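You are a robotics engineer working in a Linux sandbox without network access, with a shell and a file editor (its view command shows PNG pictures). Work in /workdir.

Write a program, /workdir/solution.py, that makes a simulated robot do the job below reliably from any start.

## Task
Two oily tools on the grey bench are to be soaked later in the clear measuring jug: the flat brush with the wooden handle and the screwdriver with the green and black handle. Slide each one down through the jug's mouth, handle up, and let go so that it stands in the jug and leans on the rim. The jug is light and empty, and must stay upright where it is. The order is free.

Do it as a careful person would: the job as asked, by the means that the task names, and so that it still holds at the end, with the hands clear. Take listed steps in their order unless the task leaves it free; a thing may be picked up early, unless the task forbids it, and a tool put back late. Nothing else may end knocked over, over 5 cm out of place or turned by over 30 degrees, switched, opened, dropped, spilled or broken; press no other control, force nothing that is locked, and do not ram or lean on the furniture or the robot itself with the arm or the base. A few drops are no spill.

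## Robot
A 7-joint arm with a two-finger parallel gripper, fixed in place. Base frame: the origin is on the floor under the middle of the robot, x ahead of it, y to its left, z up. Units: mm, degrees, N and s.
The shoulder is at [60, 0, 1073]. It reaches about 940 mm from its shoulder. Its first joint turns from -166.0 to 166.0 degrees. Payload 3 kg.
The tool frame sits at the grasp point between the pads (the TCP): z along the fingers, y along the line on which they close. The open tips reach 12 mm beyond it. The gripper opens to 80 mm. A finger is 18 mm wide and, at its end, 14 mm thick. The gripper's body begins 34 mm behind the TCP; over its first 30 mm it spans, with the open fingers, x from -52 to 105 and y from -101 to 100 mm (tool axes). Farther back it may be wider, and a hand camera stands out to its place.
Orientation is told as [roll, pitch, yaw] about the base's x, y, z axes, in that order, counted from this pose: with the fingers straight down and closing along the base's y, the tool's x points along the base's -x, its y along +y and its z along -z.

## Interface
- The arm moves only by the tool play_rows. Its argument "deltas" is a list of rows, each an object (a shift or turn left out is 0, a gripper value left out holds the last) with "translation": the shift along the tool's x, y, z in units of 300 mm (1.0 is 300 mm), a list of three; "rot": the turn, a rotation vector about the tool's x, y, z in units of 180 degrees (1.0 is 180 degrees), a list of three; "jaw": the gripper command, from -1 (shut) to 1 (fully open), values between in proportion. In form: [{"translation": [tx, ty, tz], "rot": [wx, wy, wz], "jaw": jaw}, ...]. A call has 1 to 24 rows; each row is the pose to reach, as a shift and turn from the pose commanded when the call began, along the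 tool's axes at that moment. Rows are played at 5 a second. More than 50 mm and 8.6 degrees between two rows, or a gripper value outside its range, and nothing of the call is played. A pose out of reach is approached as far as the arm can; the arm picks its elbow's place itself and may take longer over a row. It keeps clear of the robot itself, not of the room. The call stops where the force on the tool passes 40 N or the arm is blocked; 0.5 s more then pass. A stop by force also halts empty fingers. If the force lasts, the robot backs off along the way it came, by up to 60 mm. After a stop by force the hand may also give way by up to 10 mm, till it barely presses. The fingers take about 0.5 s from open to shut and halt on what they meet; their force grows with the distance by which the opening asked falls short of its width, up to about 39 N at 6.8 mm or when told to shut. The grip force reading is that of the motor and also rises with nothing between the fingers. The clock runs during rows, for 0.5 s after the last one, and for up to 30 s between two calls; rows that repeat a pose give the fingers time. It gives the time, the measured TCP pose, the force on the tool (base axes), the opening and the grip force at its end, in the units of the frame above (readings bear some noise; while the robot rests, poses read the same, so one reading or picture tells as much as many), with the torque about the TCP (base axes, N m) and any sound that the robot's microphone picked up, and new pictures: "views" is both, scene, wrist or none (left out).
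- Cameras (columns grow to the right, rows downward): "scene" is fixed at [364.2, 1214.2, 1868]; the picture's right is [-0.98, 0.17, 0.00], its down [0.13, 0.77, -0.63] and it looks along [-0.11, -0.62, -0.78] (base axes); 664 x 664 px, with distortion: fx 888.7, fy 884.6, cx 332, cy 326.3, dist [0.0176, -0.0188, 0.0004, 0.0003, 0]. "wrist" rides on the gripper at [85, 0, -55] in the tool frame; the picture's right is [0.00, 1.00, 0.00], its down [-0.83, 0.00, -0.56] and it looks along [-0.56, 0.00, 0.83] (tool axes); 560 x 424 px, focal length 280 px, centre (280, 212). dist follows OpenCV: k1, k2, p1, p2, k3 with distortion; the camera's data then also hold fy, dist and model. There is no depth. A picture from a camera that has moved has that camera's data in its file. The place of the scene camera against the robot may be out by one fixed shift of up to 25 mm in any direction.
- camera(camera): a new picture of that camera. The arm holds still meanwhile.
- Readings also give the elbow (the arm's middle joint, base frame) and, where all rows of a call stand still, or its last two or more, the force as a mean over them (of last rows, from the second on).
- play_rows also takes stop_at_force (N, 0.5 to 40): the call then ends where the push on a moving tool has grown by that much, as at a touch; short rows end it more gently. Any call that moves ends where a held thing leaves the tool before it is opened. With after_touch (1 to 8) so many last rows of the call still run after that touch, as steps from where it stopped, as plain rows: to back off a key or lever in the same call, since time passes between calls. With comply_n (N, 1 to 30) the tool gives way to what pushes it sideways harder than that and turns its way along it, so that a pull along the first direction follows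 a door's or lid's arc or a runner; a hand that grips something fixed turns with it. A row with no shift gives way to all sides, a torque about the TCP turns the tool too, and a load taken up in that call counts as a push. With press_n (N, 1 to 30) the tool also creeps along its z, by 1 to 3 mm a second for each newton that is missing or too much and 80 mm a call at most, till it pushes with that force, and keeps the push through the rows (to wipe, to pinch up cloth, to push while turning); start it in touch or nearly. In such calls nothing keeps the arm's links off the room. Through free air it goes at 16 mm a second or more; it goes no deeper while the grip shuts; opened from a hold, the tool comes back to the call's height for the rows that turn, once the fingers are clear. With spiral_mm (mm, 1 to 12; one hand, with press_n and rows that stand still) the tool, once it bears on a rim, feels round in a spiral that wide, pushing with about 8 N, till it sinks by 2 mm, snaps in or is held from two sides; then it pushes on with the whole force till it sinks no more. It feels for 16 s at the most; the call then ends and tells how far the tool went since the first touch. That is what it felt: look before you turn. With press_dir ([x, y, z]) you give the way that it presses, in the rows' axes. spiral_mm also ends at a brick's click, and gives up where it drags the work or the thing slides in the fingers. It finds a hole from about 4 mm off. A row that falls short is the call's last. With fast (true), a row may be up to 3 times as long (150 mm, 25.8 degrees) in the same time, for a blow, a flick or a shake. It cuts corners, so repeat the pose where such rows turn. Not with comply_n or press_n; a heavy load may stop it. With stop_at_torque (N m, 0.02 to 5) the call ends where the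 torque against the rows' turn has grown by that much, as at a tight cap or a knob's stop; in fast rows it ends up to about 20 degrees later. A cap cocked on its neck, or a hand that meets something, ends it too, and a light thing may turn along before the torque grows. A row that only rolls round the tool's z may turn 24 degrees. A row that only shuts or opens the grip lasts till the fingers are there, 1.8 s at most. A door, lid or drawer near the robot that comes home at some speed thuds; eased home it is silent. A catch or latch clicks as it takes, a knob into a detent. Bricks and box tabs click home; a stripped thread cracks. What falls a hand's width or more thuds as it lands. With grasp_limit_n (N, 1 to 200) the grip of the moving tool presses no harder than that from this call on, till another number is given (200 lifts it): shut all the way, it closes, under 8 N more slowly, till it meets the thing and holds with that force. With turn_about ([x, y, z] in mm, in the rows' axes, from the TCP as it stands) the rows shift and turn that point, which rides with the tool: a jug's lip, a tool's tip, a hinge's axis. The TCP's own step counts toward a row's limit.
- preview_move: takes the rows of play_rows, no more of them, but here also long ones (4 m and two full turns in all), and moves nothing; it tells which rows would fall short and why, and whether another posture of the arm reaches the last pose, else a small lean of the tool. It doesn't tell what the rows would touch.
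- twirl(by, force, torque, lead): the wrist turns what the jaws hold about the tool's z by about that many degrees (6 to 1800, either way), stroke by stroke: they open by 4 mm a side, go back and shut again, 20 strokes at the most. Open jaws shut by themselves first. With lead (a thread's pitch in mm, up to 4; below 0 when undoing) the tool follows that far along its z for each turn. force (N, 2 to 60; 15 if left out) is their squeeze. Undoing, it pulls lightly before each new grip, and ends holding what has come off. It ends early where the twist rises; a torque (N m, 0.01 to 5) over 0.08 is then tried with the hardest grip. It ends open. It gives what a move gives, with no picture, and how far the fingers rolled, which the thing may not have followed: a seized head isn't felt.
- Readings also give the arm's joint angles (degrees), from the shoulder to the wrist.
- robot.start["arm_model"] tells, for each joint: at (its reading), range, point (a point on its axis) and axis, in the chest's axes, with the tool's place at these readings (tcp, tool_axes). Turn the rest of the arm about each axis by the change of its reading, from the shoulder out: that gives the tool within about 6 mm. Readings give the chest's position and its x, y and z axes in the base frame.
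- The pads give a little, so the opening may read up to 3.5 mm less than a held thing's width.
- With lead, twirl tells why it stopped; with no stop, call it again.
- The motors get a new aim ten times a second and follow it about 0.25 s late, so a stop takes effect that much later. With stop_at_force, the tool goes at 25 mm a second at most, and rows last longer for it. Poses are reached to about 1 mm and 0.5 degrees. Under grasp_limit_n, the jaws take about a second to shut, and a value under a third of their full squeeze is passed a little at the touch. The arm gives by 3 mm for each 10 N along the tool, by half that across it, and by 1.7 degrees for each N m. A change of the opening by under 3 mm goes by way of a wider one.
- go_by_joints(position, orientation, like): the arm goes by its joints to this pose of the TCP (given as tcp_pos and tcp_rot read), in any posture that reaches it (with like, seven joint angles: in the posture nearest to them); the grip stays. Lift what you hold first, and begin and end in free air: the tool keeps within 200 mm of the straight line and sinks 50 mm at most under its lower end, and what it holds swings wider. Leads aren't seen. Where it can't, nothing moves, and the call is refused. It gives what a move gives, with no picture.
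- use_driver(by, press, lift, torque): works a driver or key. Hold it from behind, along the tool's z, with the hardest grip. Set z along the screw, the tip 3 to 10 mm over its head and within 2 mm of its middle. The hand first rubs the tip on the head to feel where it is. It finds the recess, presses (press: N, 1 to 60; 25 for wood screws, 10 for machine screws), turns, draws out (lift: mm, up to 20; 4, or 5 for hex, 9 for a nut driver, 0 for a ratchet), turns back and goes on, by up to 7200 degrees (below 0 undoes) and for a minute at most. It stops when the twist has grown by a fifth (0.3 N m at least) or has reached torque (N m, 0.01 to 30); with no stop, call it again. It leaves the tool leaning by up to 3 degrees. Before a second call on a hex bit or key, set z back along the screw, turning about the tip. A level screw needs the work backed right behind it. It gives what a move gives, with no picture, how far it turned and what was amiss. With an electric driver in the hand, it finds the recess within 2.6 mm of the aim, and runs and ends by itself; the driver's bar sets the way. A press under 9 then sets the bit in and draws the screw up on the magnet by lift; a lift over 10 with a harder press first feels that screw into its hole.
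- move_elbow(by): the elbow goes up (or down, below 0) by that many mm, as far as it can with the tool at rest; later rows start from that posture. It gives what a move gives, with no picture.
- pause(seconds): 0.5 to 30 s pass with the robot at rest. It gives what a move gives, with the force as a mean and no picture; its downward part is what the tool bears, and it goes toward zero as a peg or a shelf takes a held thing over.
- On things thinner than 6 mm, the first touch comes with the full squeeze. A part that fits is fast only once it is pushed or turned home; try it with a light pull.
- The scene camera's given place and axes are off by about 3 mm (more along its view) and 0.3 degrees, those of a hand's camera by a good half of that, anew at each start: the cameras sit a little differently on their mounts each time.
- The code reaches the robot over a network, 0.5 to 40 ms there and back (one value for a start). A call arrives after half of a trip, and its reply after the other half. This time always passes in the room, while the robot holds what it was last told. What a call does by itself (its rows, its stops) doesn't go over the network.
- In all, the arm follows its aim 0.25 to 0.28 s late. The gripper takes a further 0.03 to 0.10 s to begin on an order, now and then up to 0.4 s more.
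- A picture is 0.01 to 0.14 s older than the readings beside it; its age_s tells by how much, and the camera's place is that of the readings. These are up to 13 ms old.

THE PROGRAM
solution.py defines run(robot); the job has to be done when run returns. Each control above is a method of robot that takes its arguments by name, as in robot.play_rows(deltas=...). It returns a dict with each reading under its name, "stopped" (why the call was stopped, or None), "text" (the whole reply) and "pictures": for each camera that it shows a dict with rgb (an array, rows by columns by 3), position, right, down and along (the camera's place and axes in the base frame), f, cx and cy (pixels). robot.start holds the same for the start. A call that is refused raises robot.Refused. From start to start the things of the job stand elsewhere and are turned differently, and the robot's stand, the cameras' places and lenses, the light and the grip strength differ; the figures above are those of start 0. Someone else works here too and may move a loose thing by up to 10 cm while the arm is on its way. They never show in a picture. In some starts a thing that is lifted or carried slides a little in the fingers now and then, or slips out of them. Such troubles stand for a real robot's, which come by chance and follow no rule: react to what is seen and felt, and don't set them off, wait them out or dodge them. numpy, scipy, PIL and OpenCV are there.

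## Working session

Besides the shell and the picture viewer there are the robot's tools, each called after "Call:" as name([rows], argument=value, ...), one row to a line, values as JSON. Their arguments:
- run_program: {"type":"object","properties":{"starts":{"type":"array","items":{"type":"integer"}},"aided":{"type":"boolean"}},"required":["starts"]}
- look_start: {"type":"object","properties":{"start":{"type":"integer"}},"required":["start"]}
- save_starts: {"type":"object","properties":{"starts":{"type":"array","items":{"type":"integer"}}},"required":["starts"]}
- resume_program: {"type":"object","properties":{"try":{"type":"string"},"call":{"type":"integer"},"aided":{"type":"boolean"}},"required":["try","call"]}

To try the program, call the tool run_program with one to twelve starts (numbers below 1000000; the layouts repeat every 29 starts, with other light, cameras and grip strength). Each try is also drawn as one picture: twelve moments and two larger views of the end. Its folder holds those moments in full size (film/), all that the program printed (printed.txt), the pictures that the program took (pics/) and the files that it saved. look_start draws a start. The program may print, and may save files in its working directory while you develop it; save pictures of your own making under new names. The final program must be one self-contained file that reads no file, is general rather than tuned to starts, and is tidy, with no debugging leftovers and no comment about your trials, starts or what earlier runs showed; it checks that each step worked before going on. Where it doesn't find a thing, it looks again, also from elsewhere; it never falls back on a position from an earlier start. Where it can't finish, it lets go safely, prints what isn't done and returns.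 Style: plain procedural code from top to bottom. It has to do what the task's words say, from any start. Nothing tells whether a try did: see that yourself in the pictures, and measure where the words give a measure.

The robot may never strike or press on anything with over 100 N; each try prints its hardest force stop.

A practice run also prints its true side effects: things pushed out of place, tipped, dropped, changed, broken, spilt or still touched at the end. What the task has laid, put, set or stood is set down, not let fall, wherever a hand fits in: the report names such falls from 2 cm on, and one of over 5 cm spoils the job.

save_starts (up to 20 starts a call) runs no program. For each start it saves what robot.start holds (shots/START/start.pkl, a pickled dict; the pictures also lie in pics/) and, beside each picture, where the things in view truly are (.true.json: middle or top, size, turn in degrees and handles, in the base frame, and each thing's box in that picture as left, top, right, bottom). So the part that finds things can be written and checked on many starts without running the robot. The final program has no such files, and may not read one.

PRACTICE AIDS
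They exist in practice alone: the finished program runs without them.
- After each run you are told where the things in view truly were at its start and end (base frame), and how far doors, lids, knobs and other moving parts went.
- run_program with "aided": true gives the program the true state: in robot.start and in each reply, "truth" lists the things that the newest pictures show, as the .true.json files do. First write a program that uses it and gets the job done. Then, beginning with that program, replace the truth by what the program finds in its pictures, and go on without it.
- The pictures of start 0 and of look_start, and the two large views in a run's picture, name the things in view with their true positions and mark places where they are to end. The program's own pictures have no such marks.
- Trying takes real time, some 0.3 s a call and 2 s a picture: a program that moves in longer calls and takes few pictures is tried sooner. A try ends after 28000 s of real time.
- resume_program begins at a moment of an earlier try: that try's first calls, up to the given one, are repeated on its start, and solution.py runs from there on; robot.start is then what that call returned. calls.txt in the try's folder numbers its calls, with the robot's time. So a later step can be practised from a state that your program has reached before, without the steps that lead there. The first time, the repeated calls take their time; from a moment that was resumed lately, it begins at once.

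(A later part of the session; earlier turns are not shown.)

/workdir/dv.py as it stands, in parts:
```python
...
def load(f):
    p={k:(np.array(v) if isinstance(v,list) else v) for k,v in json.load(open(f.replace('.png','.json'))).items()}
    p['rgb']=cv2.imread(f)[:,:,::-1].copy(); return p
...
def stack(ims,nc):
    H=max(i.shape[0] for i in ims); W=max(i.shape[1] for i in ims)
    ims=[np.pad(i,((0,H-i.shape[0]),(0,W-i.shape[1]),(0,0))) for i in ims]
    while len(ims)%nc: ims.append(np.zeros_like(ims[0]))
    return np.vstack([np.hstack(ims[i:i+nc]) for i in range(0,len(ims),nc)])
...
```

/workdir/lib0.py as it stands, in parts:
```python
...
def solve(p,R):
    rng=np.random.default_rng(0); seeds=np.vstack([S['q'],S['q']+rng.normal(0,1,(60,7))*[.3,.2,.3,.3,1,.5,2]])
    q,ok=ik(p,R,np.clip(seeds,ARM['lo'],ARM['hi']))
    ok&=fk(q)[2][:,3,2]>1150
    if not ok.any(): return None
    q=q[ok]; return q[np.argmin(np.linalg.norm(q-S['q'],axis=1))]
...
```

View /workdir/v/a.png

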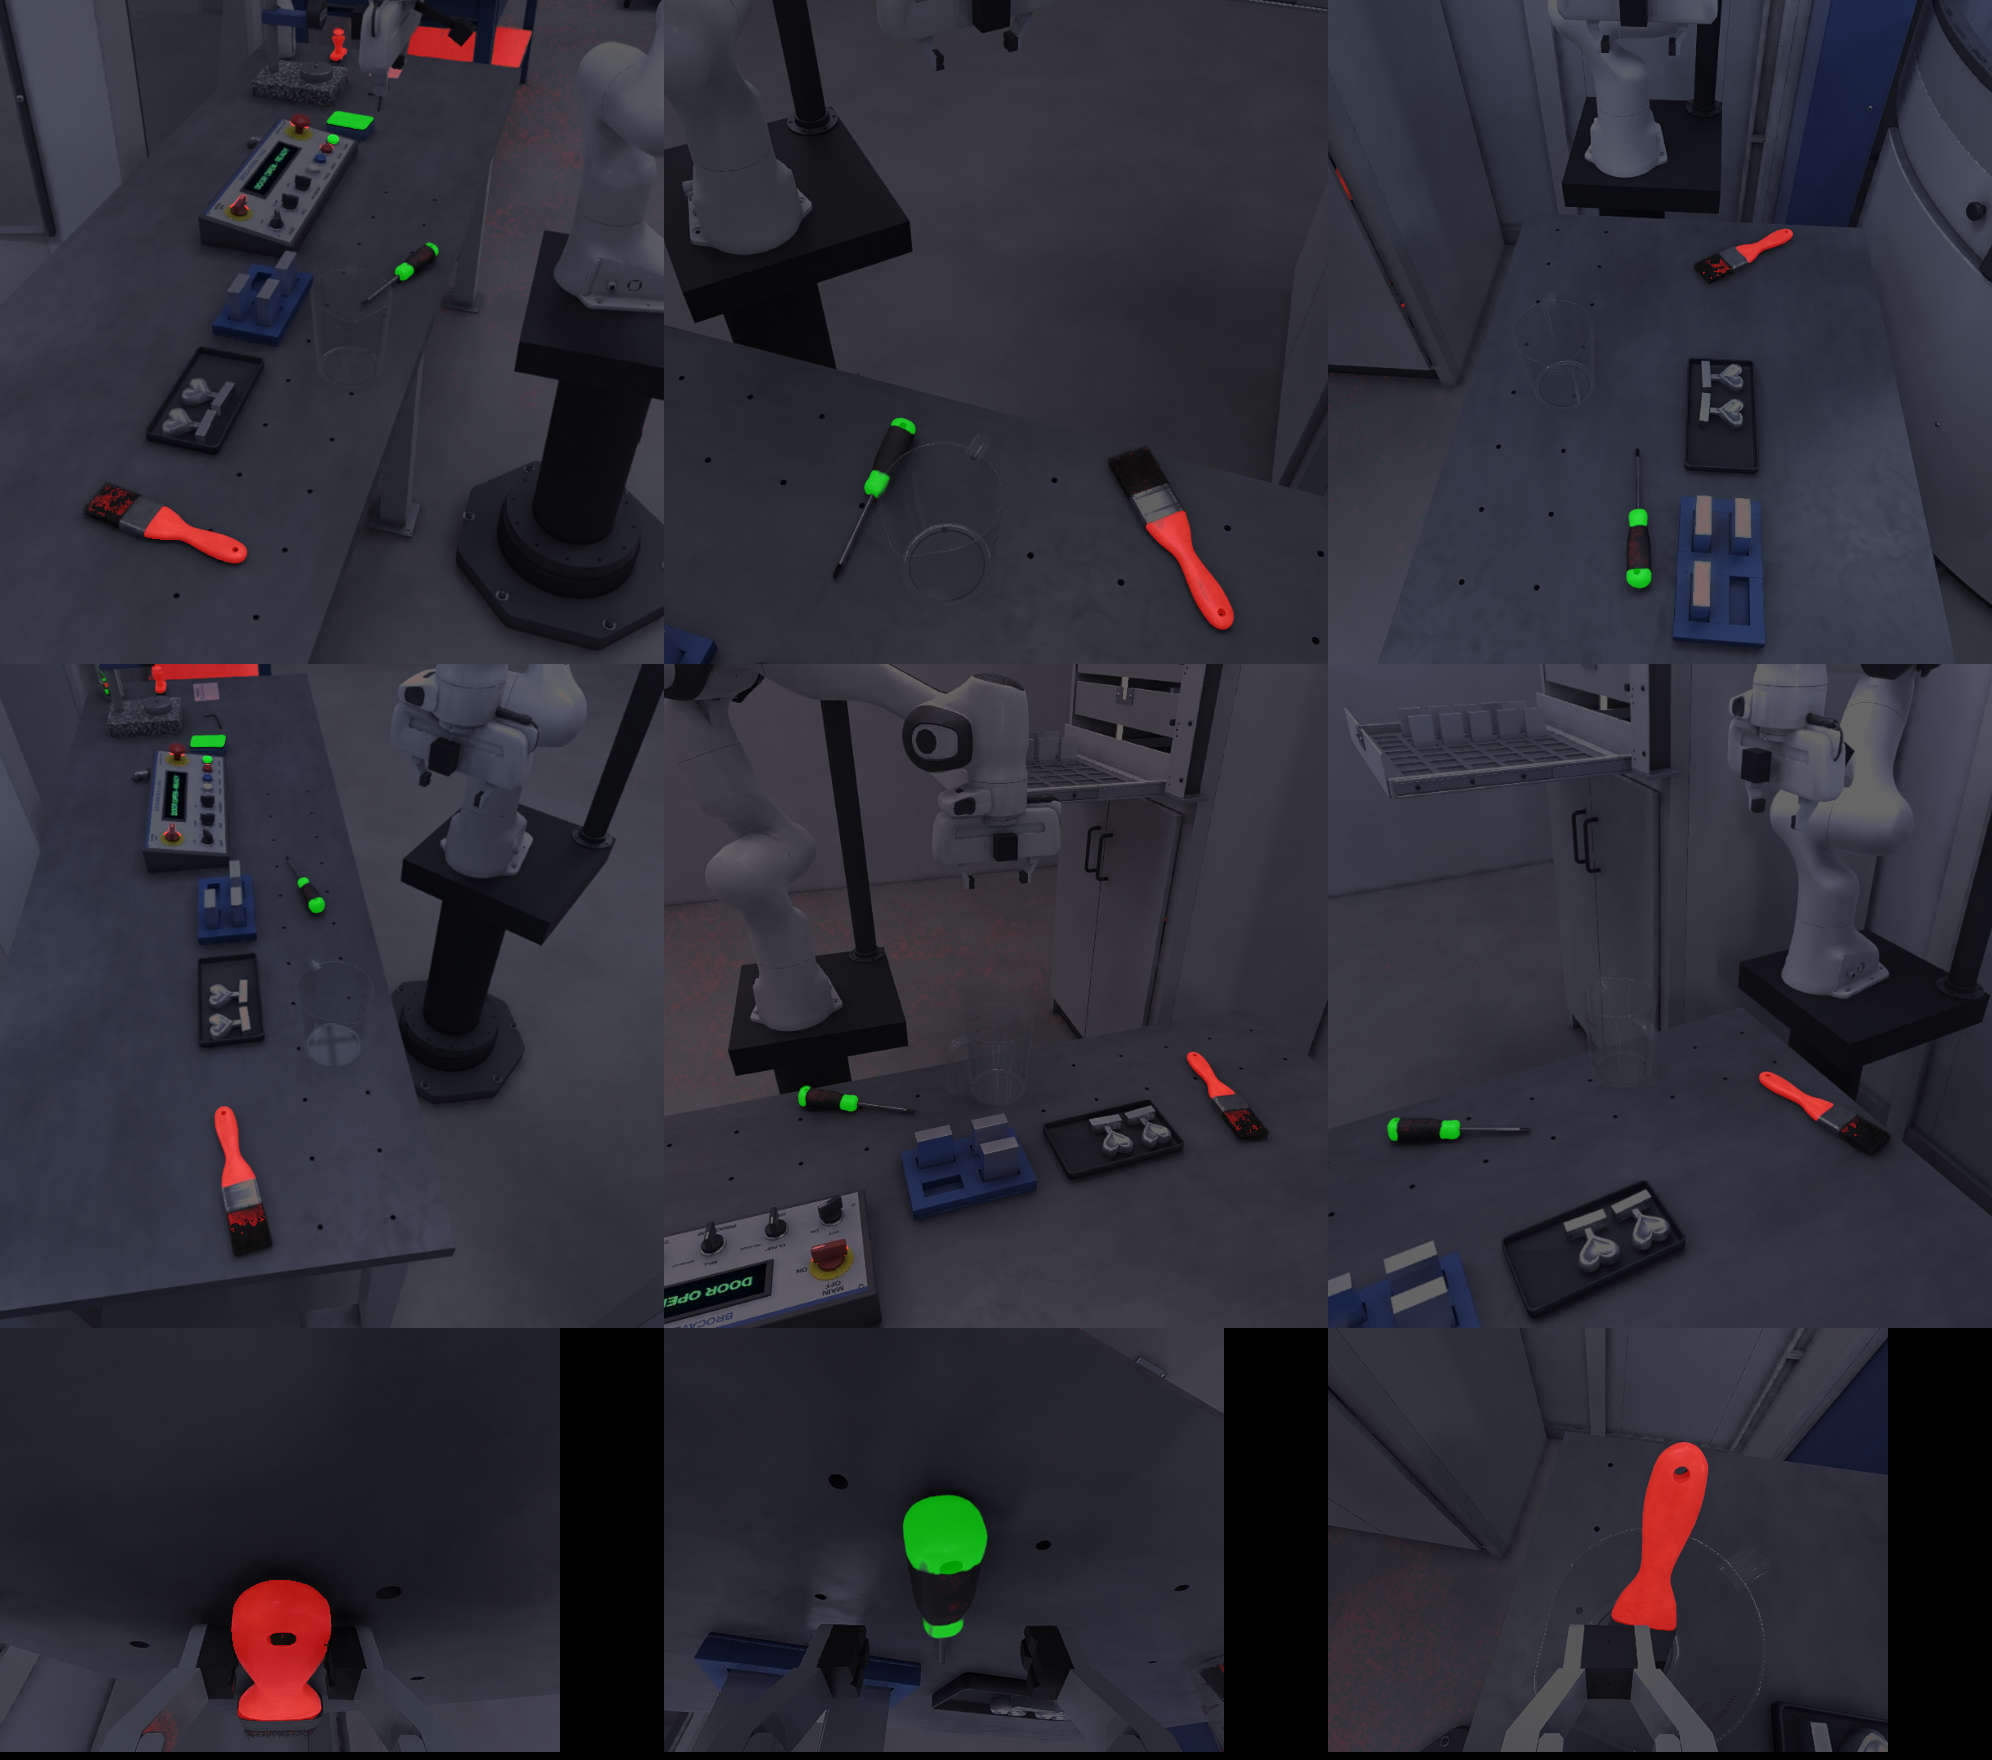

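```bash
mkdir -p /workdir/src; cd /workdir/src; cat > 00_head.py <<'E'
"""Stand the screwdriver and the brush in the measuring jug, handle up.

Lengths are in mm, angles in degrees, poses are 4 x 4 matrices in the base frame.
A tool's own frame starts at the end of its handle, with x towards its tip and y along its width.
"""
import itertools

import cv2
import numpy as np
from scipy.optimize import minimize
from scipy.spatial import cKDTree
from scipy.spatial.transform import Rotation

X, Y, Z = np.eye(3)
FINGERS_DOWN = np.diag([-1.0, 1.0, -1.0, 1.0])
BENCH = 730.0

# The jug, from its axis and the bench. Its handle points along its heading, its spout the other way.
JUG_HEIGHT, JUG_FLOOR = 145.0, 4.0
RIM_RADIUS, SPOUT_RADIUS, FOOT_RING_RADIUS = 59.3, 71.5, 41.0
INSIDE_AT_FLOOR, INSIDE_AT_RIM = 46.0, 57.0

# Sections of a tool: distance from the handle's end, half width, half thickness, and whether the
# stretch that begins there has the tool's tell-tale colour.
SCREWDRIVER = {
    "name": "screwdriver", "colour": "green", "length": 204.0, "lying": 15.5, "balance": 72.0,
    "hold_at": 26.0, "flat": False,
    "sections": np.array([
        (0, 5, 5, 1), (2, 9.5, 9, 1), (6, 13.6, 12.6, 1), (11, 15.8, 14.6, 1), (15, 16.3, 15.1, 0),
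        (35, 16.8, 15.5, 0), (55, 16.3, 15.1, 0), (68, 14.8, 13.9, 0), (82, 12.2, 11.8, 1),
        (98, 12.6, 12.3, 1), (103, 11.4, 11.2, 1), (105.5, 7, 7, 0), (106, 3, 3, 0), (204, 3, 3, 0)]),
}
BRUSH = {
    "name": "brush", "colour": "wood", "length": 220.0, "lying": 8.5, "balance": 120.0,
    "hold_at": 30.0, "flat": True,
    "sections": np.array([
        (0, 3, 2, 1), (3, 8, 4.5, 1), (8, 11.8, 6, 1), (16, 14.5, 7, 1), (30, 15.8, 7.5, 1),
        (45, 14.6, 7.3, 1), (60, 12.3, 6.8, 1), (78, 10.6, 6.5, 1), (90, 12.6, 6.8, 1),
        (100, 17, 7, 1), (112, 21.5, 7.5, 1), (129, 24.5, 7.5, 0), (167, 25.5, 8.5, 0),
        (220, 25.5, 7, 0)]),
}


class Trouble(Exception):
    """A step did not work out."""
E
cat > 10_geom.py <<'E'


# ---------------------------------------------------------------- geometry

def shift(offset):
    offset = np.asarray(offset, float)
    pose = np.tile(np.eye(4), offset.shape[:-1] + (1, 1))
    pose[..., :3, 3] = offset
    return pose


def turn(axis, angle):
    vector = np.asarray(axis, float) * np.asarray(angle, float)[..., None]
    pose = np.tile(np.eye(4), vector.shape[:-1] + (1, 1))
    pose[..., :3, :3] = Rotation.from_rotvec(vector, degrees=True).as_matrix()
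    return pose


def place_of(pose):
    return pose[..., :3, 3]


def moved(pose, points):
    return np.asarray(points, float) @ np.swapaxes(pose[..., :3, :3], -1, -2) + pose[..., None, :3, 3]


def turn_between(start, end):
    """The rotation vector, in the axes of the first pose, that leads to the second."""
    relative = np.swapaxes(start[..., :3, :3], -1, -2) @ end[..., :3, :3]
    return Rotation.from_matrix(relative).as_rotvec(degrees=True)


def between(start, end, share):
    return shift(share * (place_of(end) - place_of(start))) @ start @ turn(turn_between(start, end), share)


def direction(heading):
    heading = np.radians(heading)
    return np.stack([np.cos(heading), np.sin(heading), np.zeros_like(heading)], axis=-1)


def heading_of(vector):
    return np.degrees(np.arctan2(vector[..., 1], vector[..., 0]))


def length_of(vector):
    return np.linalg.norm(vector, axis=-1)


def combinations(*values):
    return np.array(list(itertools.product(*values)), float).T


def box_points(x, y, z, spacing=11.0):
    """Points on the surface of a box."""
    ticks = [np.linspace(low, high, int(np.ceil((high - low) / spacing)) + 1) for low, high in (x, y, z)]
    points = combinations(*ticks).T
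    return points[((points == points.min(0)) | (points == points.max(0))).any(1)]


def finger_boxes(opening):
    half = opening / 2
    boxes = [((-9, 9), (half, half + 14), (-10, 12)), ((-11, 11), (half + 4, half + 26), (-36, -14))]
    return boxes + [(x, (-y[1], -y[0]), z) for x, y, z in boxes]


def finger_points(opening):
    return np.vstack([box_points(*box, spacing=8) for box in finger_boxes(opening)])


def palm_points():
    """The gripper's body, what is mounted on it, and the last link, in the tool frame."""
    ring = direction(np.arange(0, 360, 20.0))
    return np.vstack([
        box_points((-24, 24), (-101, 101), (-60, -35), 13), box_points((-31, 31), (-104, 104), (-105, -62), 22),
        box_points((-52, -30), (-18, 18), (-86, -48)),
        moved(shift([96, 0, -70]) @ turn(Y, -34), box_points((-14, 14), (-15, 15), (-13, 13))),
        moved(shift([25, 0, -98]) @ turn(Y, -22), box_points((0, 66), (-6, 6), (-5, 5))),
        moved(turn(Z, -135), box_points((40, 88), (-28, 28), (-155, -108), 20)),
        *[ring * 48 - Z * back for back in (110, 140, 170, 200, 230)]])


def section_rings(sections, count=12):
    around = direction(np.arange(count) * 360.0 / count)
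    rounded = np.sign(around) * np.abs(around) ** 0.85
    return np.stack([np.repeat(sections[:, :1], count, 1), sections[:, 1:2] * rounded[:, 0],
                     sections[:, 2:3] * rounded[:, 1]], axis=-1)


def section_at(tool, along):
    sections = tool["sections"]
    return np.stack([np.interp(along, sections[:, 0], sections[:, k]) for k in range(3)], axis=-1)


def tool_points(tool, spacing=10.0):
    along = np.linspace(0, tool["length"], int(tool["length"] / spacing) + 1)
    return section_rings(section_at(tool, along), 8).reshape(-1, 3)


def lying_pose(tool, x, y, heading):
    """The pose of a tool that lies on the bench with its point of balance at x, y."""
    spot = np.stack(np.broadcast_arrays(x, y, BENCH + tool["lying"]), axis=-1)
    return shift(spot) @ turn(Z, heading) @ shift(-tool["balance"] * X)


def balance_point(tool, pose):
    return moved(pose, [tool["balance"] * X])[..., 0, :]


def tip_of(tool, pose):
    return moved(pose, [tool["length"] * X])[..., 0, :]


PALM = palm_points()
E
cat > 20_arm.py <<'E'


# ---------------------------------------------------------------- the arm's model

def read_arm(start):
    model, chest = start["arm_model"], np.array(start["chest position"])
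    axes = np.array(model["axis"]) / length_of(np.array(model["axis"]))[:, None]
    tool = shift(chest + model["tcp"])
    tool[:3, :3] = Rotation.from_matrix(np.array(model["tool_axes"]).T).as_matrix()
    low, high = np.array(model["range"]).T
    return {"at": np.array(model["at"]), "low": low, "high": high, "points": chest + model["point"],
            "axes": axes, "cross": np.array([np.cross(np.eye(3), axis) for axis in axes]), "tool": tool}


def forward(arm, joints):
    """The TCP's poses and the joints' points and axes for rows of joint angles."""
    angles = np.radians(np.atleast_2d(joints) - arm["at"])[..., None, None]
    turns = np.eye(3) + np.sin(angles) * arm["cross"] + (1 - np.cos(angles)) * (arm["cross"] @ arm["cross"])
    rotation, offset = np.tile(np.eye(3), (len(angles), 1, 1)), np.zeros((len(angles), 3))
    points, axes = [], []
    for j in range(7):
        points.append(rotation @ arm["points"][j] + offset)
        axes.append(rotation @ arm["axes"][j])
        rotation = rotation @ turns[:, j]
        offset = points[j] - rotation @ arm["points"][j]
    pose = shift(offset)
    pose[:, :3, :3] = rotation
    return pose @ arm["tool"], np.stack(points, 1), np.stack(axes, 1)


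def inverse(arm, goals, joints, steps=12, relax=0):
    """Joint angles for the goals, from the given ones on, and which goals they reach.

    In the first `relax` steps the posture also seeks an upright elbow and the joints' mid ranges.
    """
    joints = np.array(np.broadcast_to(joints, (len(goals), 7)), float)
    middle, half = (arm["high"] + arm["low"]) / 2, (arm["high"] - arm["low"]) / 2
    for step in range(steps + 1):
        poses, points, axes = forward(arm, joints)
        twist = np.radians(poses[:, :3, :3] @ turn_between(poses, goals)[..., None])[..., 0]
        error = np.hstack([(place_of(goals) - place_of(poses)) / 300, twist])
        if step == steps:
            return joints, length_of(error) < 0.004
        columns = np.concatenate([np.cross(axes, place_of(poses)[:, None] - points) / 300, axes], axis=2)
        jacobian = np.swapaxes(columns, 1, 2)
        wish = np.zeros_like(joints)
        if step < relax:
            wish = -0.5 * ((joints - middle) / half) ** 7
            wish[:, 2] -= 0.002 * joints[:, 2]
        damping = (0.0005 + 0.05 * length_of(error) ** 2)[:, None, None] * np.eye(6)
        rest = error[..., None] - jacobian @ wish[..., None]
        change = np.degrees((columns @ np.linalg.solve(jacobian @ columns + damping, rest))[..., 0] + wish)
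        change /= np.maximum(1, np.abs(change).max(1) / 30)[:, None]
        joints = np.clip(joints + change, arm["low"] + 1, arm["high"] - 1)


def ease_of(arm, joints):
    """Degrees to spare before a joint's limit, a stretched arm or a drooping elbow."""
    joints = np.atleast_2d(joints)
    spare = np.minimum(joints - arm["low"], arm["high"] - joints).min(1)
    _, points, _ = forward(arm, joints)
    reach = points[:, 5] - points[:, 0]
    sideways = np.cross(Z, reach) / length_of(np.cross(Z, reach))[:, None]
    elbow = points[:, 3] - points[:, 0]
    upwards = np.cross(reach / length_of(reach)[:, None], sideways)
    swivel = np.degrees(np.arctan2(np.abs((elbow * sideways).sum(1)), (elbow * upwards).sum(1)))
    return np.minimum.reduce([spare, 1.5 * (joints[:, 3] - 28), 75 - swivel])


def postures_for(arm, goals):
    """An elbow-up posture for each goal and its ease, which is -1 where there is none."""
    wrist = place_of(goals) - 200 * goals[:, :3, 2] - arm["points"][0]
    joints = np.tile([0.0, 25, 0, 100, 0, 55, 0], (len(goals), 1))
    joints[:, 0] = heading_of(wrist)
    apart = np.swapaxes(forward(arm, joints)[0][:, :3, :3], 1, 2) @ goals[:, :3, :3]
    roll = np.degrees(np.arctan2(apart[:, 1, 0] - apart[:, 0, 1], apart[:, 0, 0] + apart[:, 1, 1]))
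    middle = (arm["low"][6] + arm["high"][6]) / 2
    joints[:, 6] = np.clip((roll - middle + 180) % 360 - 180 + middle, arm["low"][6] + 9, arm["high"][6] - 9)
    joints, reached = inverse(arm, goals, joints, steps=26, relax=18)
    return joints, np.where(reached, ease_of(arm, joints), -1)


def follow(arm, joints, starts, ends, parts=3):
    """The postures after straight moves, and the least ease on the way."""
    ease = np.full(len(ends), np.inf)
    for part in range(1, parts + 1):
        joints, reached = inverse(arm, between(starts, ends, part / parts), joints, steps=6)
        ease = np.minimum(ease, np.where(reached, ease_of(arm, joints), -1))
    return joints, ease
E
cat > 30_vision.py <<'E'


# ---------------------------------------------------------------- pictures

def project(view, points):
    """Pixel columns and rows of points; those behind the camera land far outside."""
    offset = np.asarray(points, float) - view["position"]
    depth = offset @ view["along"]
    x, y = (np.where(depth > 5, offset @ view[axis] / np.maximum(depth, 5), 2.5).clip(-2.5, 2.5)
            for axis in ("right", "down"))
    if "dist" in view:
        k1, k2, p1, p2, k3 = view["dist"]
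        r2 = np.minimum(x * x + y * y, 1.0)
        gain = 1 + r2 * (k1 + r2 * (k2 + r2 * k3))
        x, y = (x * gain + 2 * p1 * x * y + p2 * (r2 + 2 * x * x),
                y * gain + 2 * p2 * x * y + p1 * (r2 + 2 * y * y))
    return np.stack([view["cx"] + view["f"] * x, view["cy"] + view.get("fy", view["f"]) * y], axis=-1) - 0.5


def sample(view, layer, points):
    pixels = project(view, points).astype(np.float32)
    return cv2.remap(view[layer], pixels[..., 0], pixels[..., 1], cv2.INTER_LINEAR)


def level_grid(middle, reach, cell, height):
    ticks = np.arange(-round(reach / cell), round(reach / cell) + 1) * cell
    return np.stack(np.broadcast_arrays(middle[0] + ticks[None], middle[1] + ticks[:, None], height), axis=-1)


def paint_hull(image, pixels, value):
    hull = cv2.convexHull(np.round(pixels * 16).astype(np.int32))
    cv2.fillConvexPoly(image, hull, value, cv2.LINE_8, 4)


def prepare(picture, hand=None, opening=None):
    """A picture with its layers: brightness, the two tell-tale colours, and where no finger is in the way."""
    view = dict(picture)
    rgb = picture["rgb"].astype(np.float32)
    view["grey"] = np.log(rgb.mean(2) + 20)
    smooth = cv2.GaussianBlur(rgb, (0, 0), 0.6) + 10
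    smooth /= np.median((smooth / smooth[..., 1:2]).reshape(-1, 3), axis=0)
    red, green, blue = np.moveaxis(smooth, 2, 0)
    view["green"] = np.clip((np.log(green / np.maximum(red, blue)) - 0.07) / 0.16, 0, 1)
    warmth = np.minimum(1.3 * np.log(red / green), np.log(green / blue))
    view["wood"] = (np.clip((warmth - 0.05) / 0.08, 0, 1) * np.clip((red - blue - 14) / 8, 0, 1)
                    * (red < 1.5 * green) * (green < 1.8 * blue)).astype(np.float32)
    view["open"] = np.ones(rgb.shape[:2], np.float32)
    if hand is not None:
        for x, y, z in finger_boxes(opening):
            corners = combinations(*[(low - 4, high + 4) for low, high in (x, y, z)]).T
            paint_hull(view["open"], project(view, moved(hand, corners)), 0)
    return view


# ---------------------------------------------------------------- finding the tools

def draw_tool(view, tool, pose, corner, shape, zoom):
    """Where a tool in this pose shows its colour, in an enlarged window of a picture."""
    sections = tool["sections"]
    rings = moved(pose, section_rings(sections).reshape(-1, 3)).reshape(len(sections), -1, 3)
    pixels = (project(view, rings) - corner + 0.5) * zoom - 0.5
    distance = length_of((rings[1:] + rings[:-1]).mean(1) / 2 - view["position"])
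    image = np.zeros((shape[0] * zoom, shape[1] * zoom), np.uint8)
    for k in np.argsort(-distance):
        paint_hull(image, pixels[k:k + 2].reshape(-1, 2), 255 * int(sections[k, 3]))
    return cv2.resize(image, shape[::-1], interpolation=cv2.INTER_AREA).astype(np.float32) / 255


def windows_on(views, tool, pose, margin):
    """The parts of the pictures around a tool's handle."""
    sections = tool["sections"]
    handle = sections[:np.flatnonzero(sections[:, 3])[-1] + 2] + [0, margin, margin, 0]
    handle[[0, -1], 0] += [-margin, margin]
    outline = moved(pose, section_rings(handle).reshape(-1, 3))
    windows = []
    for view in views:
        near = np.zeros_like(view["open"])
        paint_hull(near, project(view, outline), 1)
        left, top, width, height = cv2.boundingRect(near.astype(np.uint8))
        if width * height > 30:
            part = np.s_[top:top + height, left:left + width]
            seen = view[tool["colour"]][part]
            weight = near[part] * np.maximum(view["open"][part], seen > 0.5)
            zoom = int(np.clip(260 / np.sqrt(width * height), 1, 4))
            windows.append((view, np.array([left, top]), seen, weight, zoom))
    return windows


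def match_of(windows, tool, pose):
    """How well a tool in this pose covers the pixels of its colour, from 0 to 1."""
    shares = []
    for view, corner, seen, weight, zoom in windows:
        drawn = draw_tool(view, tool, pose, corner, seen.shape, zoom)
        shares.append((np.minimum(drawn, seen) * weight).sum() / ((np.maximum(drawn, seen) * weight).sum() + 5))
    return float(np.mean(shares)) if shares else 0.0


def fit_tool(views, tool, pose_of, values, steps):
    """Vary the values that give a tool's pose till it matches the pictures; gives the pose and the match."""
    values, steps = np.array(values, float), np.array(steps, float)
    for scale, margin in ((1.0, 26), (0.35, 12)):
        windows = windows_on(views, tool, pose_of(*values), margin)
        simplex = np.vstack([values, values + np.diag(steps * scale)])
        result = minimize(lambda trial: -match_of(windows, tool, pose_of(*trial)), values, method="Nelder-Mead",
                          options={"initial_simplex": simplex, "xatol": 0.15, "fatol": 0.002,
                                   "maxfev": 45 * len(values)})
        values = result.x
    return pose_of(*values), -result.fun


def fit_lying(views, tool, pose):
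    values = [*balance_point(tool, pose)[:2], heading_of(pose[:3, 0])]
    return fit_tool(views, tool, lambda x, y, heading: lying_pose(tool, x, y, heading), values, (7, 7, 7))


def find_lying(views, tool, middle, reach):
    """The best match for a tool that lies on the bench within reach of a point."""
    cell = 4.0
    grid = level_grid(middle, reach + 130, cell, BENCH + tool["lying"])
    seen = sum(sample(view, tool["colour"], grid) for view in views)
    seen /= np.maximum(1, sum(sample(view, "open", grid) for view in views))
    stencil = level_grid((0, 0), 140, cell, 0.0)
    sections = tool["sections"]
    scores = []
    for heading in range(0, 360, 10):
        along, across = stencil @ direction(heading) + tool["balance"], np.abs(stencil @ direction(heading + 90))
        painted = sections[np.clip(np.searchsorted(sections[:, 0], along) - 1, 0, None), 3] > 0
        inside = (painted & (along > 0) & (across < section_at(tool, along)[..., 1])).astype(np.float32)
        around = cv2.dilate(inside, np.ones((11, 11))) - cv2.dilate(inside, np.ones((3, 3)))
        scores.append(cv2.filter2D(seen, -1, (inside - 0.6 * around) / inside.sum(), borderType=cv2.BORDER_CONSTANT))
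    scores = np.array(scores) * (length_of(grid[..., :2] - np.array(middle[:2])) < reach)
    fits = [(None, 0.0)]
    for _ in range(3):
        k, row, column = np.unravel_index(scores.argmax(), scores.shape)
        if scores[k, row, column] < max(0.2, fits[-1][1] - 0.3):
            break
        pose = lying_pose(tool, *grid[row, column, :2], 10.0 * k)
        handle_end = sections[np.flatnonzero(sections[:, 3])[-1] + 1, 0]
        for start in (pose, pose @ shift(handle_end * X) @ turn(Z, 180)):
            fits.append(fit_lying(views, tool, start))
        fits.sort(key=lambda fit: fit[1])
        scores[:, length_of(grid - grid[row, column]) < 90] = 0
    return fits[-1]


# ---------------------------------------------------------------- finding the jug

def line_layers(view, middle, reach, cell, height):
    """Thin lines on a level plane: how much brighter they are across (mean, cosine and sine part)."""
    grid = level_grid(middle, reach, cell, height)
    pixel = length_of(np.append(middle[:2], height) - view["position"]) / view["f"]
    blur = max(0.8 * pixel, 0.9) / cell
    image = cv2.GaussianBlur(sample(view, "grey", grid), (0, 0), blur)
    valid = cv2.erode((sample(view, "open", grid) > 0.99).astype(np.float32), np.ones((9, 9)))
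    xx, yy, xy = (-cv2.Sobel(image, -1, *order) * blur ** 2 / 4 for order in ((2, 0), (0, 2), (1, 1)))
    slope = np.hypot(cv2.Sobel(image, -1, 1, 0), cv2.Sobel(image, -1, 0, 1)) * blur / 8
    gain = valid / (np.sqrt(xx ** 2 + yy ** 2 + 2 * xy ** 2) + 0.5 * slope + 0.006)
    return np.stack([(xx + yy) / 2, (xx - yy) / 2, xy]) * gain


def outline_score(layers, outline, cell):
    """For each cell as the centre: how well a closed outline lies on bright lines."""
    tangent = np.roll(outline, -1, 0) - np.roll(outline, 1, 0)
    across = np.radians(2 * heading_of(tangent) + 180)
    half = int(np.abs(outline).max() / cell) + 2
    columns, rows = np.round(outline[:, :2] / cell + half).astype(int).T
    score = 0
    for layer, weight in zip(layers, (np.ones_like(across), np.cos(across), np.sin(across))):
        kernel = np.zeros((2 * half + 1, 2 * half + 1), np.float32)
        np.add.at(kernel, (rows, columns), weight / len(outline))
        score = score + cv2.filter2D(layer.astype(np.float32), -1, kernel, borderType=cv2.BORDER_CONSTANT)
    return score


def rim_radius(angle):
    """The rim's distance from the jug's axis at an angle from the jug's heading."""
    from_spout = np.abs(np.asarray(angle) % 360 - 180)
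    return np.interp(from_spout, (0, 5, 10, 15, 22, 30, 40), (SPOUT_RADIUS, 70.7, 68.6, 65.9, 62.6, 60.3, RIM_RADIUS))


def find_jug(views, middle, reach, cell):
    """The jug by its dark foot ring and its bright rim: its pose and how clearly it shows."""
    around = np.arange(0, 360, 1.0)
    foot, rim = (sum(line_layers(view, middle, reach + 85, cell, BENCH + height) for view in views) / len(views)
                 for height in (2, JUG_HEIGHT - 1))
    on_foot = outline_score(-foot, FOOT_RING_RADIUS * direction(around), cell)
    on_rim = outline_score(rim, RIM_RADIUS * direction(around), cell)
    slack = np.ones((2 * int(2.5 / cell) + 1,) * 2)
    score = np.sqrt(np.maximum(cv2.dilate(on_foot, slack) + on_foot, 0.02) * np.maximum(on_rim, 0.01) / 2)
    grid = level_grid(middle, reach + 85, cell, BENCH)
    score *= length_of(grid[..., :2] - np.array(middle[:2])) < reach
    row, column = np.unravel_index(score.argmax(), score.shape)
    half = int(80 / cell)
    window = rim[:, row - half:row + half + 1, column - half:column + half + 1]
    headings = np.arange(0, 360, 5.0)
    spouts = [outline_score(window, rim_radius(around - heading)[:, None] * direction(around), cell)[
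        half - 1:half + 2, half - 1:half + 2].max() for heading in headings]
    return shift(grid[row, column]) @ turn(Z, headings[np.argmax(spouts)]), float(score[row, column])
E
cd ..; cat > build.sh <<'E'
#!/bin/bash
cd /workdir; cat src/*.py > sol.py
E
chmod +x build.sh; ./build.sh; cat > t_scene.py <<'E'
import sys,pickle,json,time
from sol import *
def truth_pose(t,tool):
    c=np.array(t['centre'])+direction(t['yaw'])*(tool['balance']-tool['length']/2); return lying_pose(tool,c[0],c[1],t['yaw'])
for s in range(int(sys.argv[1]),int(sys.argv[2])):
    d=pickle.load(open(f'shots/{s}/start.pkl','rb')); v=prepare(d['pictures']['scene'])
    T={t['name']:t for t in json.load(open(f'shots/{s}/pics/000_scene.true.json'))['things']}
    t0=time.time(); out=[]
    for tool,n in ((SCREWDRIVER,'cross screwdriver'),(BRUSH,'chip brush')):
        p,m=find_lying([v],tool,(450,150),850); tp=truth_pose(T[n],tool)
        out.append('none' if p is None else '%.2f %s %4.0f'%(m,(balance_point(tool,p)-balance_point(tool,tp))[:2].round(0),turn_between(tp,p)[2]))
    t1=time.time()
    j=T['measuring jug']; c=np.array(j['centre'])-direction(j['yaw'])*14.5
    p,m=find_jug([v],(450,150),800,1.6)
    print(s,*out,'| jug %.2f'%m,(place_of(p)-c)[:2].round(0),round((heading_of(p[:3,0])-j['yaw']+180)%360-180),'t %.1f %.1f'%(t1-t0,time.time()-t1),sep='\t')
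E
export OMP_NUM_THREADS=1 OPENBLAS_NUM_THREADS=1; python3 t_scene.py 0 25 > o1.txt & python3 t_scene.py 25 50 > o2.txt; wait; cat o1.txt o2.txt
```

```text
0	0.78 [ -4. -12.]    3	0.95 [ 2. -8.]   -0	| jug 0.15	[ 219. -865.]	-65	t 1.2 0.9
1	0.70 [ 16. -14.]    1	0.93 [11. -5.]    1	| jug 0.26	[ 16. -11.]	4	t 1.1 0.8
2	0.72 [ 0. -5.]   -0	0.95 [ 6. -2.]    1	| jug 0.34	[ 2. -8.]	-1	t 1.2 0.9
3	0.75 [-1. -7.]    0	0.94 [-0. -3.]    0	| jug 0.22	[-5. -3.]	-8	t 1.0 0.8
4	0.73 [-3. -3.]   -5	0.95 [-9. -3.]   -1	| jug 0.17	[-9. -4.]	-1	t 0.9 0.8
5	0.72 [  4. -10.]   -2	0.94 [4. 1.]    1	| jug 0.35	[-2. -7.]	2	t 1.0 0.8
6	0.77 [-1. -5.]   -6	0.94 [-4.  0.]   -0	| jug 0.14	[-276. -265.]	-29	t 1.0 0.8
7	0.78 [-17. -24.]    5	0.92 [  1. -15.]   -0	| jug 0.14	[ -5. -17.]	90	t 1.0 0.8
8	0.74 [ -6. -17.]    7	0.94 [-0. -7.]    0	| jug 0.34	[  3. -10.]	0	t 1.1 0.9
9	0.75 [  4. -13.]   -2	0.95 [-0. -4.]    0	| jug 0.32	[-2. -7.]	4	t 1.0 0.8
10	0.76 [-0.  6.]    1	0.92 [-8.  4.]   -0	| jug 0.28	[-7.  7.]	-1	t 1.0 0.8
11	0.68 [-43. -48.]  178	0.92 [-3. -7.]   -0	| jug 0.15	[-483.   30.]	136	t 0.9 0.8
12	0.73 [-11. -14.]   -1	0.95 [ -2. -12.]   -0	| jug 0.44	[ -8. -12.]	0	t 1.0 0.8
13	0.75 [-6. 14.]   -1	0.93 [ 5. 33.]   -0	| jug 0.19	[ 1. 22.]	-101	t 1.0 0.8
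14	0.73 [ 2. 17.]   -4	0.91 [18. 21.]   -1	| jug 0.14	[-438. -219.]	-52	t 1.0 0.8
15	0.71 [-27. -56.]  180	0.92 [-5. -1.]    1	| jug 0.13	[-417. -609.]	57	t 1.0 0.8
16	0.74 [-12.   3.]   -3	0.91 [-14.  24.]   -0	| jug 0.13	[-9. 14.]	-111	t 0.9 0.7
17	0.69 [-53. -28.] -180	0.94 [-0. -9.]   -0	| jug 0.18	[ -6. -12.]	-1	t 0.9 0.7
18	0.71 [-10.   8.]    0	0.94 [0. 9.]   -0	| jug 0.36	[-7.  7.]	2	t 0.9 0.8
19	0.72 [-11.   9.]   -1	0.92 [-2.  9.]   -1	| jug 0.25	[-9. 11.]	0	t 0.9 0.7
20	0.75 [-4. -9.]   -4	0.88 [-8. -1.]   -0	| jug 0.16	[-359. -709.]	82	t 0.9 0.8
21	0.78 [-9. -3.]   -1	0.91 [-27.   3.]   -0	| jug 0.28	[-18.  -6.]	0	t 1.0 0.8
22	0.75 [-5. 11.]   -1	0.91 [-15.  14.]   -1	| jug 0.11	[165.  53.]	-133	t 1.1 0.8
23	0.76 [-7. -6.]    1	0.91 [-8. -1.]    0	| jug 0.11	[-16.   1.]	3	t 1.0 0.8
24	0.72 [ -8. -13.]   -0	0.95 [ -6. -14.]    0	| jug 0.20	[-60. 161.]	-143	t 1.0 0.8
25	0.77 [6. 9.]    4	0.91 [-4. 11.]   -1	| jug 0.11	[  34. -582.]	-87	t 1.1 0.8
26	0.74 [-14.   3.]    1	0.93 [-10.  11.]   -0	| jug 0.30	[-12.   3.]	2	t 1.0 0.9
27	0.74 [-2.  0.]    0	0.92 [4. 4.]    1	| jug 0.16	[-1.  4.]	6	t 1.0 0.8
28	0.71 [-1. -1.]   -0	0.94 [-3. -0.]    1	| jug 0.21	[-2. -3.]	5	t 1.0 0.9
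29	0.78 [ -6. -15.]    4	0.94 [ 4. -5.]   -1	| jug 0.34	[-0. -8.]	0	t 1.0 0.8
30	0.70 [-19. -10.]   -3	0.91 [-18.   9.]    1	| jug 0.14	[163. 210.]	-11	t 1.0 0.8
31	0.79 [-13.  16.]    1	0.90 [-11.  35.]   -0	| jug 0.31	[-18.  24.]	-1	t 1.0 0.8
32	0.63 [-44.  -0.] -163	0.95 [0. 2.]    0	| jug 0.16	[-10.  -0.]	2	t 1.1 0.8
33	0.75 [9. 5.]   -0	0.92 [-1.  4.]    0	| jug 0.38	[0. 5.]	-1	t 1.0 0.8
34	0.75 [-9. -6.]   -0	0.90 [-10.   4.]   -0	| jug 0.43	[-17.  -0.]	2	t 1.0 0.8
35	0.73 [ -5. -12.]   -3	0.92 [-7. -1.]   -0	| jug 0.38	[-7. -4.]	1	t 1.0 0.8
36	0.74 [-12.   6.]    0	0.93 [-1. 11.]   -1	| jug 0.33	[-8.  7.]	0	t 1.0 0.8
37	0.77 [-16.  -5.]    6	0.93 [-13.   3.]    1	| jug 0.26	[-10.  -0.]	0	t 1.1 0.8
38	0.78 [-8.  1.]    0	0.93 [-10.  15.]    1	| jug 0.14	[-12.   8.]	-101	t 0.9 0.8
39	0.75 [ -4. -23.]   -3	0.91 [-20. -23.]    1	| jug 0.13	[-357.   71.]	64	t 1.0 0.8
40	0.76 [-7.  5.]   -5	0.93 [-4. 17.]    0	| jug 0.28	[-5. 14.]	1	t 0.9 0.8
41	0.77 [ 6. -5.]    1	0.93 [23. -4.]   -0	| jug 0.13	[16. -0.]	-10	t 0.9 0.8
42	0.74 [-3.  5.]   -2	0.93 [ 4. 13.]   -0	| jug 0.39	[ 3. 11.]	4	t 0.9 0.7
43	0.75 [ -9. -16.]    1	0.95 [  6. -13.]   -1	| jug 0.41	[ -1. -12.]	3	t 0.9 0.8
44	0.74 [  3. -13.]    3	0.94 [ 3. -1.]    0	| jug 0.22	[ 7. -7.]	2	t 0.9 0.8
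45	0.76 [-2.  4.]   -3	0.93 [-0. 13.]    0	| jug 0.17	[ 0. 11.]	-1	t 0.9 0.8
46	0.69 [-57. -20.]  180	0.95 [-6. -4.]   -0	| jug 0.12	[-579.  274.]	104	t 1.1 0.8
47	0.75 [-11.   6.]   -1	0.95 [-5.  6.]   -1	| jug 0.09	[-122.  -89.]	101	t 1.0 0.8
48	0.75 [-8.  4.]    1	0.94 [1. 7.]   -0	| jug 0.36	[-7.  6.]	0	t 1.0 0.8
49	0.70 [ 15. -15.]   -1	0.93 [19. -3.]   -0	| jug 0.34	[18. -8.]	2	t 1.0 0.8
```

```bash
cd /workdir; cat > exp2.py <<'E'

import pickle
def note(job,r):
    job['hand']=shift(r['tcp_pos'])@turn(Z,r['tcp_rot'][2])@turn(Y,r['tcp_rot'][1])@turn(X,r['tcp_rot'][0])@FINGERS_DOWN
    job['joints']=np.array(r['joint angles']); job['opening']=r['width']; return r
def go(job,goal,q):
    r=note(job,job['robot'].go_by_joints(position=place_of(goal).tolist(),orientation=Rotation.from_matrix((goal@FINGERS_DOWN)[:3,:3]).as_euler('xyz',degrees=True).tolist(),like=q.tolist()))
    print('go',r['time'],q.round(0),(job['joints']-q).round(0),(place_of(job['hand'])-place_of(goal)).round(1),r['stopped'])
def slide(job,goal,preview=False):
    n=max(1,int(np.ceil(length_of(place_of(goal)-place_of(job['hand']))/30)))
    d=job['hand'][:3,:3].T@(place_of(goal)-place_of(job['hand'])); w=turn_between(job['hand'],goal)
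    rows=[dict(translation=(d*k/n/300).tolist(),rot=(w*k/n/180).tolist()) for k in range(1,n+1)]
    if preview: print(job['robot'].preview_move(deltas=rows)); return
    qe,e=follow(job['arm'],job['joints'],job['hand'][None],goal[None])
    r=note(job,job['robot'].play_rows(deltas=rows))
    print('slide',r['time'],qe[0].round(0),(job['joints']-qe[0]).round(0),e.round(0),(place_of(job['hand'])-place_of(goal)).round(1),r['stopped'])
def snap(job):
    r=job['robot'].camera(camera='wrist'); return (r['pictures']['wrist'],job['hand'],job['opening'],r['truth'])
def look(job,target,height):
    arm=job['arm']; out=direction(heading_of(target-arm['points'][0]))
    lean,spin=combinations((0,12,24,36,48),range(0,360,30))
    eye=shift(target)@turn(np.cross(out,Z),lean)@turn(Z,spin)@shift(height*Z)@turn(X,180-10)
    goals=eye@np.linalg.inv(job['eye'])
    q,e=postures_for(arm,goals)
    cost=np.where(e>10,lean*2+length_of((q-job['joints'])*[1,1,1,1,.5,.5,.3])*0.5-np.minimum(e,35),1e9)
    k=cost.argmin(); print('look',lean[k],spin[k],e[k].round(0),(e>10).sum(),place_of(goals[k]).round(0))
    go(job,goals[k],q[k]); views=[snap(job)]
    side=np.cross(Z,out)
    for o in (side*55-out*35,-out*85,-side*55-out*35):
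        slide(job,shift(o)@goals[k]); views.append(snap(job))
    return views
def run(robot):
    job={'robot':robot,'arm':read_arm(robot.start)}; note(job,robot.start)
    w=robot.start['pictures']['wrist']; C=shift(w['position']); C[:3,:3]=Rotation.from_matrix(np.column_stack([w['right'],w['down'],w['along']])).as_matrix()
    job['eye']=np.linalg.inv(job['hand'])@C; print(job['eye'].round(3))
    T={t['name']:t for t in robot.start['truth']}; log={'truth':T}
    for n in ('cross screwdriver','measuring jug','chip brush'):
        c=np.array(T[n]['centre']); c[2]=BENCH
        log[n]=look(job,c,400)
    slide(job,shift(-Z*50)@job['hand'],True); slide(job,shift(X*500)@job['hand'],True)
    pickle.dump(log,open('log.pkl','wb'))
E
cat sol.py exp2.py > solution.py
```

```text
(no output)
```

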